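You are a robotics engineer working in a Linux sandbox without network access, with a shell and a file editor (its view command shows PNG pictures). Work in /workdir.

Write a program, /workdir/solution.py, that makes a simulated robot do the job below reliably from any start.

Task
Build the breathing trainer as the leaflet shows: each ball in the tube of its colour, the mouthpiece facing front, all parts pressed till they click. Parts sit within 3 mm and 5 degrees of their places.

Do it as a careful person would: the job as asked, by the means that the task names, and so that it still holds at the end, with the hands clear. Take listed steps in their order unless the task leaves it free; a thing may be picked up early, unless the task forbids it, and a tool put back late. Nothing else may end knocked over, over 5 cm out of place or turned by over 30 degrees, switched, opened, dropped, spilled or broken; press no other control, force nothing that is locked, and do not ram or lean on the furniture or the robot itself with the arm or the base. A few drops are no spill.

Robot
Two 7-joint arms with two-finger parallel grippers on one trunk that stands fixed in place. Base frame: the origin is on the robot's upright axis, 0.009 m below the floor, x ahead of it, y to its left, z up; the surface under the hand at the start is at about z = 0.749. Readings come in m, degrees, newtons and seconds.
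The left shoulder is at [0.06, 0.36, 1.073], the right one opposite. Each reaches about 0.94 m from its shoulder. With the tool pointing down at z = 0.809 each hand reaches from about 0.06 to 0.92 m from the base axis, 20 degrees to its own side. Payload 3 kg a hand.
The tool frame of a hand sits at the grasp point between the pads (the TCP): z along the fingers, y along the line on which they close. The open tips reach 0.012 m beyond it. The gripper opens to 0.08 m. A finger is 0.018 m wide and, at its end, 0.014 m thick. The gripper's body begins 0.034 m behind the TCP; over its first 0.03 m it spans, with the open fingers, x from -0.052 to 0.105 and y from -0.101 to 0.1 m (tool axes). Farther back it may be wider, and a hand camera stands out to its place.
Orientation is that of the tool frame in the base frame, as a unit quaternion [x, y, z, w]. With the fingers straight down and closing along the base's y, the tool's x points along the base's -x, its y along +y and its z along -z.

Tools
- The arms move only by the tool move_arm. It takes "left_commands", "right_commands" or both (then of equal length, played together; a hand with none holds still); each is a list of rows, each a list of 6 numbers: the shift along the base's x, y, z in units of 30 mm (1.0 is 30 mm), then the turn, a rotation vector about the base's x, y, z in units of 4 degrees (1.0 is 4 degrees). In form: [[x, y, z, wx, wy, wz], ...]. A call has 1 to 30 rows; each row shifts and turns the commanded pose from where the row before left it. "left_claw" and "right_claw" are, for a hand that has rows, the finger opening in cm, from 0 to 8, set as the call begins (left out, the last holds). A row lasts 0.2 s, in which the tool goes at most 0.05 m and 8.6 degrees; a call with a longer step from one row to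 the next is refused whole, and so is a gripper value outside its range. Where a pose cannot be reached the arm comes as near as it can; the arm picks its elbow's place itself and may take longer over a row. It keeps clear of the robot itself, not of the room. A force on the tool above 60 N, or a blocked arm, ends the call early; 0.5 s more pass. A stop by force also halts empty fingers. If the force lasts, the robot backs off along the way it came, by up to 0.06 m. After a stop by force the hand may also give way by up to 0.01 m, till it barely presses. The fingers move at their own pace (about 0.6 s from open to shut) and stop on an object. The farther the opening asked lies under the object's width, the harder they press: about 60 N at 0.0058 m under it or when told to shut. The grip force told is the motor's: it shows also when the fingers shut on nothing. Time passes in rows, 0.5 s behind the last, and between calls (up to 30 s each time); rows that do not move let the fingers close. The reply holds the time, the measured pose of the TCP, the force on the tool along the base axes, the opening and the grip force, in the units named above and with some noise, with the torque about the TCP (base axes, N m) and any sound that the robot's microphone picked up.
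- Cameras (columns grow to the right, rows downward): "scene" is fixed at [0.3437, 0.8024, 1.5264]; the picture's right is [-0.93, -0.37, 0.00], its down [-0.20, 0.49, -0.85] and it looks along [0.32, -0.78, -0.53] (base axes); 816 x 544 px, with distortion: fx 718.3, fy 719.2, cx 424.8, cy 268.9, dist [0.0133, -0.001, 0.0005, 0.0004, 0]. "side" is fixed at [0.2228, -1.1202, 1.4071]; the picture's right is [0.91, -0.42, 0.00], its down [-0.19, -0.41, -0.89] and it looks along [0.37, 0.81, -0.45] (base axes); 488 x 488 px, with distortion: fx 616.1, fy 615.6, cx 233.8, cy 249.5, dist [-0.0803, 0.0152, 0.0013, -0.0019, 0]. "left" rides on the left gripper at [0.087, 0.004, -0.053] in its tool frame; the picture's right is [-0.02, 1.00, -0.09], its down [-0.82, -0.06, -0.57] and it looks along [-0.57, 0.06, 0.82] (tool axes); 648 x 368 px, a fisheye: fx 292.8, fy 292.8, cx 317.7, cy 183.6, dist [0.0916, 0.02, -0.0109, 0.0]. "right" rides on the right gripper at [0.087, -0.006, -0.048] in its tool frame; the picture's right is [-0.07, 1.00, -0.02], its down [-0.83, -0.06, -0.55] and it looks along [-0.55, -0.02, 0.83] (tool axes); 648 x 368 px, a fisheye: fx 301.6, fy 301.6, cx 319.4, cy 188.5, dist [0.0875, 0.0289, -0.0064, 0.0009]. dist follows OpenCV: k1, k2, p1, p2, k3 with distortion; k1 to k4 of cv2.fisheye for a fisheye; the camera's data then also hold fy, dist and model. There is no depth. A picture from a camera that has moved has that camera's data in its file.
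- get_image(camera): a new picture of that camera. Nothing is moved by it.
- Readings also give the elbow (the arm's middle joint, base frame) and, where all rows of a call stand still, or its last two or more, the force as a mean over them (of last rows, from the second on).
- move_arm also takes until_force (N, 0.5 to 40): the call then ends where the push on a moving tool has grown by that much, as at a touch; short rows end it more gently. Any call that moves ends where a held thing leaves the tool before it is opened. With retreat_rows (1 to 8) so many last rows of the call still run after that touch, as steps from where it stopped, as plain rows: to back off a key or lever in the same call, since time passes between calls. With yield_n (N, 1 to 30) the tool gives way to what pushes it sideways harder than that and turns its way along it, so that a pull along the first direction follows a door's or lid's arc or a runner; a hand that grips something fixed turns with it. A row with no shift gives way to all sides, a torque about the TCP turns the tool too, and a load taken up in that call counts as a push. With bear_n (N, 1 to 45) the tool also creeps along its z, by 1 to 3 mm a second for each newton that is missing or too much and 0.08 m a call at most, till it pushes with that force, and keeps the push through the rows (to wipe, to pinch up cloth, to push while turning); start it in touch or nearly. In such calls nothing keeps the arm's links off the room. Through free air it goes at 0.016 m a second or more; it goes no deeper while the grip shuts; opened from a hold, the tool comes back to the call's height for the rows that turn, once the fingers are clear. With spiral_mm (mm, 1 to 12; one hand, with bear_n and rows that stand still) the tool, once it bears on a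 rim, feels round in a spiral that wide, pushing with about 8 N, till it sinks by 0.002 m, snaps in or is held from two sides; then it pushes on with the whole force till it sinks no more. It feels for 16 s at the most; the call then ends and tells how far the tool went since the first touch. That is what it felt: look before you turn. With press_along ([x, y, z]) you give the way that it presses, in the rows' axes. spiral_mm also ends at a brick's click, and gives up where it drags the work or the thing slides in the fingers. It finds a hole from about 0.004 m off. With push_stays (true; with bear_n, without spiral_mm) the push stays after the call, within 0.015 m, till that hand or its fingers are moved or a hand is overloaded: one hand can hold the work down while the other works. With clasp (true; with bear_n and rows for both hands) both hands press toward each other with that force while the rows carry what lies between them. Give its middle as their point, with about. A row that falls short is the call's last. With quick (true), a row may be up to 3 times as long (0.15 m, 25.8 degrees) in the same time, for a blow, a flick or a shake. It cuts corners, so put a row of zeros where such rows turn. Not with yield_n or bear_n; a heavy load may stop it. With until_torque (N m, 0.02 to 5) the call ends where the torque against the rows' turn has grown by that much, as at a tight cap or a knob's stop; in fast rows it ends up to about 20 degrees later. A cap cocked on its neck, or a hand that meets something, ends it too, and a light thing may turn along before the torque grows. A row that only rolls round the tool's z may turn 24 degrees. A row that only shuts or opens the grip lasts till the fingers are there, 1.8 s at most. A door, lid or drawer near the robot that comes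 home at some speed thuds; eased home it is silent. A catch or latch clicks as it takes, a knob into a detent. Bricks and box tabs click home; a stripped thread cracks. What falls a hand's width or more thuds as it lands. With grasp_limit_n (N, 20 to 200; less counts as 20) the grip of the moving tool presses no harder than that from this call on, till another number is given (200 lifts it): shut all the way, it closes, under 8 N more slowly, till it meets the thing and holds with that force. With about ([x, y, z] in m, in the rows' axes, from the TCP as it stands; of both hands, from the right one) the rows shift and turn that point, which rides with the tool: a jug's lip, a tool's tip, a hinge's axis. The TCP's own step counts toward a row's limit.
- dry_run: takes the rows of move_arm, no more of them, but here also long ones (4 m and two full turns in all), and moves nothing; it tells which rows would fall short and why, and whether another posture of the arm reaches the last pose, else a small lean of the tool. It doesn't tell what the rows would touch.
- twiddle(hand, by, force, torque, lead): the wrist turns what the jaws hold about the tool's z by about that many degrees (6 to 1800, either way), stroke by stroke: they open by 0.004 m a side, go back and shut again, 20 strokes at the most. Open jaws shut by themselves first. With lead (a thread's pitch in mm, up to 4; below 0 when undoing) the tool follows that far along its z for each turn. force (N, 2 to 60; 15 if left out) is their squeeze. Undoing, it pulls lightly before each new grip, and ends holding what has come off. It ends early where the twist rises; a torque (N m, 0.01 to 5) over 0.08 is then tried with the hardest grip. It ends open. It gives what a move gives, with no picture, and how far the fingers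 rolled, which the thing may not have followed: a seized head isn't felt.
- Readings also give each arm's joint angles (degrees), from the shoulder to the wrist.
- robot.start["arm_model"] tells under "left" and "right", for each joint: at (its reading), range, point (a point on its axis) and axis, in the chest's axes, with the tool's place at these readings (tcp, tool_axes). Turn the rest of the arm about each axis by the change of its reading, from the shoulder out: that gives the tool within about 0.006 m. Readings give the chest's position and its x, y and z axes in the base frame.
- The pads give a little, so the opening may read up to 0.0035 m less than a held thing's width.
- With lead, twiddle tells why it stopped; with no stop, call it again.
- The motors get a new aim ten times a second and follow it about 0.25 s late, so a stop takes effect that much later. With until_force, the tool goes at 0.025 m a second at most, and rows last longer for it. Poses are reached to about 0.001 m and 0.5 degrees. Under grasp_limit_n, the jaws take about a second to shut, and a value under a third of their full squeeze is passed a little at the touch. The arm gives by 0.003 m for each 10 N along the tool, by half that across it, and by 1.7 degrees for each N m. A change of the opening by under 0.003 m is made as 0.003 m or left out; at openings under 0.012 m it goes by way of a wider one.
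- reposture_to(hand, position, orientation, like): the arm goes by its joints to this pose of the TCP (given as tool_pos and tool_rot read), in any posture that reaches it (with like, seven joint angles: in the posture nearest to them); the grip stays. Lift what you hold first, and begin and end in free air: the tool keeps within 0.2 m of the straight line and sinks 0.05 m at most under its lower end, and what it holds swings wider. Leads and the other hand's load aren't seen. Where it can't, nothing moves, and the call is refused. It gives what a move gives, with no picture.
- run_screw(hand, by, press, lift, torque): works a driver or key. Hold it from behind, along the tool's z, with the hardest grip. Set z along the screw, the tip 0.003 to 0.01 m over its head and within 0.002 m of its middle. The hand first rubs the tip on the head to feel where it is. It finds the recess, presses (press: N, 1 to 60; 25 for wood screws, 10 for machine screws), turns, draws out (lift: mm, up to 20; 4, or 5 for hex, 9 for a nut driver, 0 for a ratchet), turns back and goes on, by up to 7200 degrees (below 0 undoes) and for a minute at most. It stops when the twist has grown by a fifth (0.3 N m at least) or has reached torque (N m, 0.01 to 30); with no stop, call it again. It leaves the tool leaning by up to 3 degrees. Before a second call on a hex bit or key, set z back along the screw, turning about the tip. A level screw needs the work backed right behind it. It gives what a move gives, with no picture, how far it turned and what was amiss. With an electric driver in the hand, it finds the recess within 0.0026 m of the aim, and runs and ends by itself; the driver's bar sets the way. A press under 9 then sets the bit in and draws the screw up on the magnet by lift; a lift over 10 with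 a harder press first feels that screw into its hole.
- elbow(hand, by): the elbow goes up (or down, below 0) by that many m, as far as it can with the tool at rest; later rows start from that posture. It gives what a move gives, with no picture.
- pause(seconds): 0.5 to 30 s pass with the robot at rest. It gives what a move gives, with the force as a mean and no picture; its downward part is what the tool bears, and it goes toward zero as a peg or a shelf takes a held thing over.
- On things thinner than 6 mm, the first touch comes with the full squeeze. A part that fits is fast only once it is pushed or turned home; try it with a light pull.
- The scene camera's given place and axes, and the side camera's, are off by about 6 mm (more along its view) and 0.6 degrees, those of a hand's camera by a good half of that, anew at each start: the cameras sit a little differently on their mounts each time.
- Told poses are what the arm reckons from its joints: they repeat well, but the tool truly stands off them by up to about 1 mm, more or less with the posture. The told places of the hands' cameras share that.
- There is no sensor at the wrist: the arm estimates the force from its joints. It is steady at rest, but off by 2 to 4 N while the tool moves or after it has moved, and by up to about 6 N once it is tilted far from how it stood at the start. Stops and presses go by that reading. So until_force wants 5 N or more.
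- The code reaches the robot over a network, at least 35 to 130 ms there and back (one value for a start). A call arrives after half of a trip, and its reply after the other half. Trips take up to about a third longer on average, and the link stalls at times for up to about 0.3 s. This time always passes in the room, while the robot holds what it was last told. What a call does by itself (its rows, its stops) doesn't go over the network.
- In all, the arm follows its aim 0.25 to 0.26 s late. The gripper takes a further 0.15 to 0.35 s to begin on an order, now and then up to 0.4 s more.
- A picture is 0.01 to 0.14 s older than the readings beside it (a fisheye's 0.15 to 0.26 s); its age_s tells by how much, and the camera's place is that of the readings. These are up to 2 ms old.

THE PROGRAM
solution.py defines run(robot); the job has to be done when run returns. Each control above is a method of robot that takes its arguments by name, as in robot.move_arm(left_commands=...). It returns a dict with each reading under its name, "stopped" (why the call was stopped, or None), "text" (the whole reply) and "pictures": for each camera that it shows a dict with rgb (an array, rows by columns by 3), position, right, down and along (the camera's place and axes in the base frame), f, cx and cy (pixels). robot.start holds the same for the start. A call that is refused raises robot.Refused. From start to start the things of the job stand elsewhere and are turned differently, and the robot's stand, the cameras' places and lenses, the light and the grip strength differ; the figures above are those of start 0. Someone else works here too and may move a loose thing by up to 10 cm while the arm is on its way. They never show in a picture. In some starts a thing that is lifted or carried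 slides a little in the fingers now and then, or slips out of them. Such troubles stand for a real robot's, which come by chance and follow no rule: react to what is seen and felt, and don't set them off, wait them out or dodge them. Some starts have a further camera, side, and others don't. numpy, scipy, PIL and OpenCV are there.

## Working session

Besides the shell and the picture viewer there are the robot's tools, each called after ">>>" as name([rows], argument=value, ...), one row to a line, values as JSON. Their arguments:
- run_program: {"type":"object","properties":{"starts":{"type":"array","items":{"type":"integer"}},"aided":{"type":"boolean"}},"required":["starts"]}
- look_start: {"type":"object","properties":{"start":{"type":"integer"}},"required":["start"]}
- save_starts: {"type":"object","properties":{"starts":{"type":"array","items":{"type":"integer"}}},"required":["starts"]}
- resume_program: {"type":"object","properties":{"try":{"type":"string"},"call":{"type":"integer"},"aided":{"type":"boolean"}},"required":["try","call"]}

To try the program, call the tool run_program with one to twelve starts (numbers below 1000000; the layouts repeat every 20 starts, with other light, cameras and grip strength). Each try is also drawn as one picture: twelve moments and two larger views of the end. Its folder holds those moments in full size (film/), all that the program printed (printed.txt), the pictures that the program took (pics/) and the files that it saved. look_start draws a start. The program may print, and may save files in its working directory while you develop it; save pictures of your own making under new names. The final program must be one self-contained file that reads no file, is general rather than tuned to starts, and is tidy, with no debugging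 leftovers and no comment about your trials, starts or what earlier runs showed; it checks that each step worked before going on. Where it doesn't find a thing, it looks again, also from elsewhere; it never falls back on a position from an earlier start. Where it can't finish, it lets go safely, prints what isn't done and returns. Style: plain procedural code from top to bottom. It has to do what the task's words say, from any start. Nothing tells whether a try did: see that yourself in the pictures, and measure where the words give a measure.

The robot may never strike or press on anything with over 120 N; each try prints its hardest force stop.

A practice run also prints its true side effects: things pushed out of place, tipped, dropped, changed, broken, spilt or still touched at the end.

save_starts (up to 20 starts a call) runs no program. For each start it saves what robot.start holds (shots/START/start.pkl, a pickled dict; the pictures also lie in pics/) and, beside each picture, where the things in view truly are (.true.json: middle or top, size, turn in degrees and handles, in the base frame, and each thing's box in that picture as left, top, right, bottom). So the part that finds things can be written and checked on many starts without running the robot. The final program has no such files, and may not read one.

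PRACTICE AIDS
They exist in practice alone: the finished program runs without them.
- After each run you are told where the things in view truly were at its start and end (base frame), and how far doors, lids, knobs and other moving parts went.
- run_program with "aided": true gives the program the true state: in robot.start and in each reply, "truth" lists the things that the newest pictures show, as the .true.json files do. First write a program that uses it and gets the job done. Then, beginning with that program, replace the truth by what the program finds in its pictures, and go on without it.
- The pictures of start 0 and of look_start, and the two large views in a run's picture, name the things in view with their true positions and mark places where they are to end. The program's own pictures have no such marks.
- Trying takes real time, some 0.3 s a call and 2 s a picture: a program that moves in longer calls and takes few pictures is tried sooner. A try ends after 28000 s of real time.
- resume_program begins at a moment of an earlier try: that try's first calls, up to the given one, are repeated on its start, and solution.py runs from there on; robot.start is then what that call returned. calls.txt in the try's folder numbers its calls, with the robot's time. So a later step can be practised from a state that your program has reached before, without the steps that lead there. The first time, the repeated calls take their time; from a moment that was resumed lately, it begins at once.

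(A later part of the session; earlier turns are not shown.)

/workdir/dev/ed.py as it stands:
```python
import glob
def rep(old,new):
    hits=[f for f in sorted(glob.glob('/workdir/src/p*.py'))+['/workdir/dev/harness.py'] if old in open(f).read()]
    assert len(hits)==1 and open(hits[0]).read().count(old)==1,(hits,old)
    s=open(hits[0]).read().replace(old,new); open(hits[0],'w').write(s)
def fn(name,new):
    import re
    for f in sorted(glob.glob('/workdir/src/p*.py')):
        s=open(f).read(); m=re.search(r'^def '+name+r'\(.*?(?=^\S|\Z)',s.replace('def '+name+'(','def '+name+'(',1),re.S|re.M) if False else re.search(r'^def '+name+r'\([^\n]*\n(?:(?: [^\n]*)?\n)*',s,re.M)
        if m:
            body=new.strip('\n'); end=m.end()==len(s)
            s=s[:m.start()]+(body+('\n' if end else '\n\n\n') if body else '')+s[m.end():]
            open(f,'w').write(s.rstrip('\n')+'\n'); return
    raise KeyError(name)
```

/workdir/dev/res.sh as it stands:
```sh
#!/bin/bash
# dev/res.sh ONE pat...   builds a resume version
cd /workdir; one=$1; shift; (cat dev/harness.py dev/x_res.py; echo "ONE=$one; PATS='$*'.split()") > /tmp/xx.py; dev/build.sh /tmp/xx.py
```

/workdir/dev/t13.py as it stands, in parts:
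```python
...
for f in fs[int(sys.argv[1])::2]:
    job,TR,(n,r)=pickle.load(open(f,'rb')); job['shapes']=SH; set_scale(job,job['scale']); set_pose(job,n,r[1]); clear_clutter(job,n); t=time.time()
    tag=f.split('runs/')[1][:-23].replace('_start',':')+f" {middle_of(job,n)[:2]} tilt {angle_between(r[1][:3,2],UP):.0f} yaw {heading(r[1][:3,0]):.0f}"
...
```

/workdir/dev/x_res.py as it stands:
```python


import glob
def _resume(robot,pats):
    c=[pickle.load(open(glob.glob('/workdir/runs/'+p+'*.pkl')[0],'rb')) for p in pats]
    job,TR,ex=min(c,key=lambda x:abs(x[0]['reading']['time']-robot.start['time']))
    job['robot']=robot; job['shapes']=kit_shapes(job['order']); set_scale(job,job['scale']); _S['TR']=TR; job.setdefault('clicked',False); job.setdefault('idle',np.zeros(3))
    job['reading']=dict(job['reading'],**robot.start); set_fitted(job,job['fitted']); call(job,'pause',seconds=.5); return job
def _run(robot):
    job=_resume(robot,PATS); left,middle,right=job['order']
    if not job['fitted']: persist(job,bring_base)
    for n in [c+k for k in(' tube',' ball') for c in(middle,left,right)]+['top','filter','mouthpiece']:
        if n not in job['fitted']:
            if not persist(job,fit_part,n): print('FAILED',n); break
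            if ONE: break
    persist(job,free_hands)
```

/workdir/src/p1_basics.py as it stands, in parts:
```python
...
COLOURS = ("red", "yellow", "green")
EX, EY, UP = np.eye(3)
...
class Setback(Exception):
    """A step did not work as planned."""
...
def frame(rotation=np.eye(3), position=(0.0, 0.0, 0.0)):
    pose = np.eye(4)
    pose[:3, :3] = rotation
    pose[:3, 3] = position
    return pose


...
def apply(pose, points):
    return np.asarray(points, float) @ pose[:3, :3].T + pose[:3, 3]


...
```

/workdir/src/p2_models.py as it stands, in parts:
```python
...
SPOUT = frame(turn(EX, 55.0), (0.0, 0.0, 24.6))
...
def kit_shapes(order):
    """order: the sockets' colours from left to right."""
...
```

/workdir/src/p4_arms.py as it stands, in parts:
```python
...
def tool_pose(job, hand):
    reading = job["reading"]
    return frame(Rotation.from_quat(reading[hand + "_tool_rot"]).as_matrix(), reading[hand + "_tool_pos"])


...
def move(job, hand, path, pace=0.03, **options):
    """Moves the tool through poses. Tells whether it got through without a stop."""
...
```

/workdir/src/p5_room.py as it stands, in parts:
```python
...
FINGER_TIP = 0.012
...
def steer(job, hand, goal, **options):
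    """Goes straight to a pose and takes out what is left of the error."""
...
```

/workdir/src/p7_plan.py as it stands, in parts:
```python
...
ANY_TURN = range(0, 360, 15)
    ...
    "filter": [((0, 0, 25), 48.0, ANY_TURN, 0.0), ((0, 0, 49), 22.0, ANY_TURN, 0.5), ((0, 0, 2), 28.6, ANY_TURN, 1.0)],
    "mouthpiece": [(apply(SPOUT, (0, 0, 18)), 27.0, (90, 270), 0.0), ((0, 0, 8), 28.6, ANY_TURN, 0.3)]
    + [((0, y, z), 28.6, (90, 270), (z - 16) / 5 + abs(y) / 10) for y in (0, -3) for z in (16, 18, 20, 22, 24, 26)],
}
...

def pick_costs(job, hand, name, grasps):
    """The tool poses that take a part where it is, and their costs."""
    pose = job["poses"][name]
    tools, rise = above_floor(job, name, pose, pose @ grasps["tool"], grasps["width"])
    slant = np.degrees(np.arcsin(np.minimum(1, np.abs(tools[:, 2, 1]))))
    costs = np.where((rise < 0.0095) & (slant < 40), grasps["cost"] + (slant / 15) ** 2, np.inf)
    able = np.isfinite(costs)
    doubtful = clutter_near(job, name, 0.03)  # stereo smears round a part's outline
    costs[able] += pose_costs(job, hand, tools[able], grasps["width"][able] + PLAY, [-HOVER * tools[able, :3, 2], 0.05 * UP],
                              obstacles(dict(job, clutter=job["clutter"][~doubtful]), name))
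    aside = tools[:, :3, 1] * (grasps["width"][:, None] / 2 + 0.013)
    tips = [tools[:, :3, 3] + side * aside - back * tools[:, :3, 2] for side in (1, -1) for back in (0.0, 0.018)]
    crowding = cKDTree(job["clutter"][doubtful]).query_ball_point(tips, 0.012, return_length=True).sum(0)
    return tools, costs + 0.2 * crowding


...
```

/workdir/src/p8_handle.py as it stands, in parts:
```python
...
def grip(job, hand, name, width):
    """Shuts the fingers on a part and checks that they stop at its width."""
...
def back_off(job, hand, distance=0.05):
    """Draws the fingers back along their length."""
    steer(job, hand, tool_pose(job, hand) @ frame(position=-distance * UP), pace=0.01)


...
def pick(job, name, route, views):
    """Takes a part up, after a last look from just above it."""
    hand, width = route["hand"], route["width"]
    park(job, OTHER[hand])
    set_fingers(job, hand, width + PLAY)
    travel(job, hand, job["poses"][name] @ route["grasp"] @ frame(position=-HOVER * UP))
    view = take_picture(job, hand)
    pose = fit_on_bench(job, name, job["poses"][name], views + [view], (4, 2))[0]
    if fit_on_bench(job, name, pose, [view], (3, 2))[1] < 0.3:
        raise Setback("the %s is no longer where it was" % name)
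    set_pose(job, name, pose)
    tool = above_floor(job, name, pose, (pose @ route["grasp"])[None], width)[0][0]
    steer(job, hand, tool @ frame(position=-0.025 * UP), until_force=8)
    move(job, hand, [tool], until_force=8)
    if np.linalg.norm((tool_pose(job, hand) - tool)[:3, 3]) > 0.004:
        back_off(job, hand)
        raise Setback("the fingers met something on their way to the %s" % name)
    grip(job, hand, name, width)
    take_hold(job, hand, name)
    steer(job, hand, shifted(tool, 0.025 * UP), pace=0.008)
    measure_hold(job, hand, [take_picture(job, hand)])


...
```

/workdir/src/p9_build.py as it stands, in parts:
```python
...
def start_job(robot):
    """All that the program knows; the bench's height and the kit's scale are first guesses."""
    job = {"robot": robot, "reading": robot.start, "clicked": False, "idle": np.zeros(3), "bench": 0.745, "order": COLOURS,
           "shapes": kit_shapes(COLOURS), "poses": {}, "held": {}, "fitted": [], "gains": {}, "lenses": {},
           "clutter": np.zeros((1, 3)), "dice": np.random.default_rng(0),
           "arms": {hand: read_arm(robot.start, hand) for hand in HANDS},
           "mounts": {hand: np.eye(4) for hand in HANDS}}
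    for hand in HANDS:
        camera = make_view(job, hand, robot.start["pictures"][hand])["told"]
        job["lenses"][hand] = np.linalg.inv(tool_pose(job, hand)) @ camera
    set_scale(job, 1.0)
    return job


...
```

View /workdir/v/a.png

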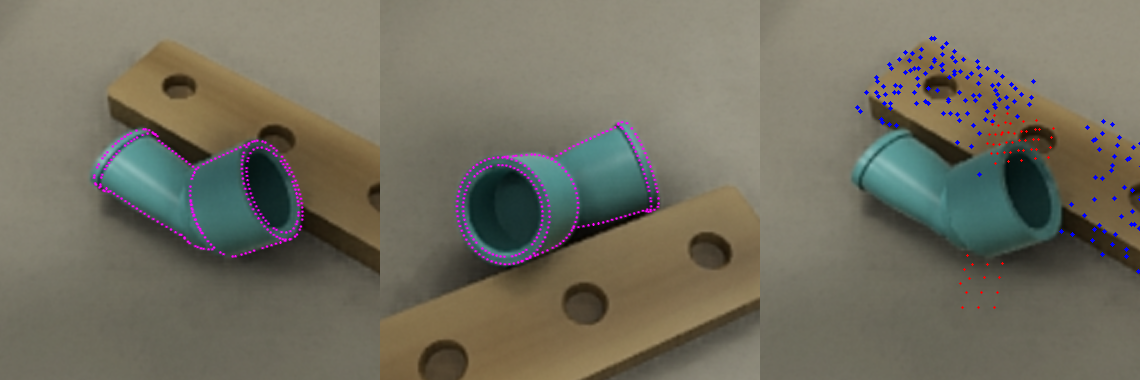

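```bash
cd /workdir && cat > /tmp/e.py <<'EOF'
exec(open('/workdir/dev/ed.py').read())
rep('''    aside = tools[:, :3, 1] * (grasps["width"][:, None] / 2 + 0.013)
    tips = [tools[:, :3, 3] + side * aside - back * tools[:, :3, 2] for side in (1, -1) for back in (0.0, 0.018)]
    crowding = cKDTree(job["clutter"][doubtful]).query_ball_point(tips, 0.012, return_length=True).sum(0)
    return tools, costs + 0.2 * crowding
''','''    ends = finger_ends(tools, grasps["width"])
    tips = np.vstack([ends - back * tools[:, :3, 2] for back in (0.012, 0.03)])
    costs += 0.2 * cKDTree(job["clutter"][doubtful]).query_ball_point(tips, 0.012, return_length=True).sum(0)
    for miss in job["misses"]:
        costs += 1.5 * ((np.linalg.norm((ends - miss)[..., :2], axis=2) < 0.015) & (ends[..., 2] < miss[2] + 0.001)).sum(0)
    return tools, costs
''')
rep('''def pick_costs(job, hand, name, grasps):
    """The tool poses that take a part where it is, and their costs."""
''','''def finger_ends(tools, widths):
    """Where the two fingers end, opened for parts of some widths."""
    aside = tools[..., :3, 1] * (np.asarray(widths)[..., None] / 2 + 0.013)
    return np.array([tools[..., :3, 3] + FINGER_TIP * tools[..., :3, 2] + side * aside for side in (1, -1)])


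def pick_costs(job, hand, name, grasps):
    """The tool poses that take a part where it is, and their costs; places where the fingers failed cost more."""
''')
rep('''    steer(job, hand, tool @ frame(position=-0.025 * UP), until_force=8)
    move(job, hand, [tool], until_force=8)
    if np.linalg.norm((tool_pose(job, hand) - tool)[:3, 3]) > 0.004:
        back_off(job, hand)
        raise Setback("the fingers met something on their way to the %s" % name)
    grip(job, hand, name, width)
''','''    if move(job, hand, [tool @ frame(position=-0.025 * UP)], until_force=8):
        move(job, hand, [tool], until_force=8)
    leeway = min(0.004 + 0.0015 * len(job["misses"]), 0.011)
    job["misses"].extend(finger_ends(tool_pose(job, hand), width))
    if np.linalg.norm((tool_pose(job, hand) - tool)[:3, 3]) > leeway:
        back_off(job, hand)
        raise Setback("the fingers met something on their way to the %s" % name)
    grip(job, hand, name, width)
    job["misses"].clear()
''')
rep('''    "mouthpiece": [(apply(SPOUT, (0, 0, 18)), 27.0, (90, 270), 0.0), ((0, 0, 8), 28.6, ANY_TURN, 0.3)]
''','''    "mouthpiece": [(apply(SPOUT, (0, 0, 18)), 27.0, (90, 270), 0.0)]
    + [((0, 0, 8), 28.6, ANY_TURN, 0.3), ((0, 0, 2), 28.6, ANY_TURN, 1.6)]
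''')
rep('''    job = {"robot": robot, "reading": robot.start, "clicked": False, "idle": np.zeros(3), "bench": 0.745, "order": COLOURS,
           "shapes": kit_shapes(COLOURS), "poses": {}, "held": {}, "fitted": [], "gains": {}, "lenses": {},
           "clutter": np.zeros((1, 3)), "dice": np.random.default_rng(0),
''','''    job = {"robot": robot, "reading": robot.start, "clicked": False, "idle": np.zeros(3), "misses": [],
           "bench": 0.745, "order": COLOURS, "shapes": kit_shapes(COLOURS), "poses": {}, "held": {}, "fitted": [],
           "gains": {}, "lenses": {}, "clutter": np.zeros((1, 3)), "dice": np.random.default_rng(0),
''')
EOF
python /tmp/e.py; python dev/lint.py; sed -i "s/job.setdefault('clicked',False);/job.setdefault('clicked',False); job.setdefault('misses',[]);/" dev/x_res.py; sed -i "s/job\['shapes'\]=SH; set_scale/job['shapes']=SH; job.setdefault('misses',[]); set_scale/" dev/off.py dev/t13.py; dev/res.sh 1 026_start16/d0795_inspect; sed -n 793,796p runs/026_start16/calls.txt
```

```text
unused: []
long lines []
2254 solution.py
793 1239.4 s move_arm
794 1240.8 s pause
795 1241.0 s get_image
796 1268.4 s move_arm
```

>>> resume_program(try="026_start16", call=795, aided=true)

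```text
start 16: the program ran to its end; ended at 1572 s after 174 calls; force stops 0; side effects: none; picture: runs/027_start16/film.png
truly, at the start (base frame, m): trainer base middle [0.654, -0.092, 0.804], turned 170.0 degrees; red ball middle [0.852, -0.266, 0.754], turned -4.0 degrees; yellow ball middle [0.746, -0.188, 0.754], turned 91.0 degrees; green ball middle [0.708, -0.305, 0.764], turned -100.0 degrees; red banded tube middle [0.615, 0.103, 0.798], turned -65.0 degrees; yellow banded tube middle [0.812, 0.021, 0.758], turned -96.0 degrees; green banded tube middle [0.755, 0.21, 0.798], turned -77.0 degrees; trainer top middle [0.919, 0.171, 0.752], turned -103.0 degrees; breath filter middle [0.557, -0.257, 0.768], turned -111.0 degrees; mouthpiece middle [0.655, -0.279, 0.756], turned 5.0 degrees; white dust cap middle [0.667, 0.301, 0.75], turned -67.0 degrees; blue eye cup middle [0.731, 0.375, 0.761], turned -97.0 degrees; blue dust cap middle [0.784, 0.293, 0.75], turned -96.0 degrees; white eye cup middle [0.766, 0.424, 0.761], turned -120.0 degrees; grooved post middle [0.867, 0.4, 0.828], turned -54.0 degrees; grooved post middle [0.907, 0.345, 0.828], turned -54.0 degrees
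truly, at the end (base frame, m): trainer base middle [0.655, -0.031, 0.804], turned -90.0 degrees; red ball middle [0.67, 0.014, 0.764], turned 25.0 degrees; yellow ball middle [0.67, -0.031, 0.764], turned -119.0 degrees; green ball middle [0.67, -0.077, 0.764], turned 100.0 degrees; red banded tube middle [0.67, 0.014, 0.809], turned -124.0 degrees; yellow banded tube middle [0.67, -0.031, 0.809], turned -130.0 degrees; green banded tube middle [0.67, -0.077, 0.809], turned 124.0 degrees; trainer top middle [0.68, -0.031, 0.865], turned -90.0 degrees; breath filter middle [0.617, -0.031, 0.794], turned -20.0 degrees; mouthpiece middle [0.608, -0.031, 0.831], turned -90.0 degrees; cold pack box middle [0.625, -0.582, 0.761], turned -119.0 degrees; burn gel box middle [0.546, -0.48, 0.758], turned -100.0 degrees; brown carton left wall middle [0.522, -0.718, 0.751], turned to 2.0 degrees (shut 90.0, open 0.0); brown carton left top flap middle [0.607, -0.721, 0.751], turned to 0.0 degrees (shut 90.0, open 0.0); foil blanket box middle [0.732, -0.621, 0.769], turned -108.0 degrees; brown carton left bottom flap middle [0.438, -0.716, 0.751], turned to 0.0 degrees (shut 90.0, open 0.0)
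truly, parts that move: brown carton left wall turns from 90 (shut) to 0 (open) degrees: 2 at the start, 2 to 2 on the way, 2 at the end; brown carton left top flap turns from 90 (shut) to 0 (open) degrees: 0 at the start, 0 to 0 on the way, 0 at the end; brown carton left bottom flap turns from 90 (shut) to 0 (open) degrees: 0 at the start, 0 to 0 on the way, 0 at the end; brown carton front bottom flap turns from 90 (shut) to 0 (open) degrees: 0 at the start, 0 to 0 on the way, 0 at the end
Setback: the fingers met something on their way to the mouthpiece.
```

```bash
cd /workdir && cut -c1-150 runs/027_start16/trace.txt | head -40
```

```text
   1 fit_part mouthpiece
  21   search_tumbled -> [0.62, 0.62] [10s]
  21  inspect -> mouthpiece 0.66 at (676.1 -311.8 771.0) tilt 134 err(-0.6 0.5 1.5) tilt 134/135 yaw -13/-12 [12s]
  21  plan_route -> mouthpiece NONE 
  21  stand_up mouthpiece
  21   plan_route -> mouthpiece 5.2 right handover=True at(-0.0 0.0 8.4) (674.6 -305.9 765.1) lean 25 yaw 101 [18s]
  29    stopped row 1 (right hand): the force on the tool changed by as much as was a (675.4 -302.9 771.8)
  30    !! EXC in pick Setback('the fingers met something on their way to the mouthpiece') ['pick']
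  30 free_hands 
  46 inspect -> base 0.62 at (655.2 -31.4 743.8) tilt 0 err(0.3 -0.4 0.5) tilt 0/0 yaw -90/-90 [7s]
  46 fit_part mouthpiece
  61  inspect -> mouthpiece 0.62 at (676.4 -312.0 770.5) tilt 134 err(-0.5 0.3 1.0) tilt 134/134 yaw -12/-12 
  61  plan_route -> mouthpiece NONE 
  61  stand_up mouthpiece
  61   plan_route -> mouthpiece 7.2 right handover=True at(0.0 0.0 2.1) (676.0 -310.6 769.0) lean 24 yaw 119 [7s]
  74    measure_hold -> mouthpiece 0.60 w30.2 f46 err(-0.1 0.5 0.4) tilt 134/134 yaw -13/-12 v1 slid 0.58  
  74   hand_over right
  86    measure_hold -> mouthpiece 0.65 w30.1 f45 err(-0.5 0.4 1.4) tilt 41/41 yaw 65/64 v2 slid 0.65  
  96   put_down left
 102    measure_hold -> mouthpiece 0.69 w27.4 f46 err(1.2 0.1 1.4) tilt 0/1 yaw -91/-92 v1 slid 0.67  
 103    stopped row 18 (left hand): the force on the tool changed by as much as was a (679.3 188.0 781.6)
 117  inspect -> mouthpiece 0.64 at (694.1 187.1 743.4) tilt 0 err(0.7 -0.4 0.5) tilt 0/0 yaw -93/-92 
 117  plan_route -> mouthpiece 4.9 left handover=False at(0.0 -3.2 25.3) (690.9 187.3 768.7) lean 20 yaw 177 
 131   measure_hold -> mouthpiece 0.58 w30.0 f46 err(0.3 0.1 0.4) tilt 0/0 yaw -93/-93 v1 slid 0.61  
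 136    measure_hold -> mouthpiece 0.60 w30.0 f47 err(0.7 0.4 0.6) tilt 0/0 yaw -91/-91 v1 slid 0.61  
 136    check_base -> 0.69 n679 err(0.7 0.1 0.6) tilt 0/0 yaw -90/-90 
 138   line_up -> left(614.9 -30.6 830.5) lean 20 yaw 180 
 139   stopped row 8 (left hand): the force on the tool changed by as much as was as (615.0 -30.6 842.3)
 143   press -> limit 20 above lowest -2.3 f 0 
 148    heard snap [7, 0]
 152   press -> limit 46 above lowest 2.9 f 1 
 155  insert -> True 
 167  seen_in_seat -> mouthpiece 0.67 off(0.2 -0.3 -0.4) 1 err(0.4 -0.1 1.3) tilt 0/0 yaw -90/-90 
 167 free_hands 
 174 FINAL yellowt(0.0 0.0 0.1) tilt 0/0 redtube(0.0 0.5 0.1) tilt 0/0 greentu(0.0 0.5 0.1) tilt 0/0 yellowb(0.0 0.0 0.7) redball(0.0 0.5 0.7) greenba
 174 cpu 60
```

```bash
cd /workdir && cat dev/build.sh && dev/build.sh dev/harness.py && wc solution.py && ls src dev && cat dev/tr.sh
```

```text
#!/bin/bash
# usage: build.sh [extra files]  -> solution.py
cd /workdir; cat src/p*.py "$@" > solution.py; python3 -c "import ast;ast.parse(open('/workdir/solution.py').read())"; wc -l solution.py
2237 solution.py
  2237  13816 112512 solution.py
dev:
base.pkl
between.py
build.sh
cal.pkl
cam.py
collect.py
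collect2.py
ed.py
f1.py
f2.py
f3.py
harness.py
lay.py
lay2.py
lib0.py
lint.py
mont.py
off.py
post.py
res.sh
shape.py
slip.py
sm.py
t1.py
t10.py
t11.py
t12.py
t13.py
t2.py
t3.py
t4.py
t5.py
t6.py
t7.py
t8.py
t9.py
tr.sh
x.sh
x1.py
x_ball.py
x_res.py

src:
p1_basics.py
p2_models.py
p3_vision.py
p4_arms.py
p5_room.py
p6_find.py
p7_plan.py
p8_handle.py
p9_build.py
#!/bin/bash
for d in $(ls -d /workdir/runs/$1_start* | sort -V); do echo "== ${d##*start} $(grep -c 'heard snap' $d/trace.txt) snaps, $(grep -c reposture $d/trace.txt) repost, $(grep FINAL $d/trace.txt | grep -o 'mouthpi.*')"; grep -E '!! [^r]|dry|NONE|passed its|held thing left' $d/trace.txt | grep -v "was stopped on its way" | sed -E 's/ +/ /g; s/the commanded pose.*\(/(/' | cut -c1-150; done
```

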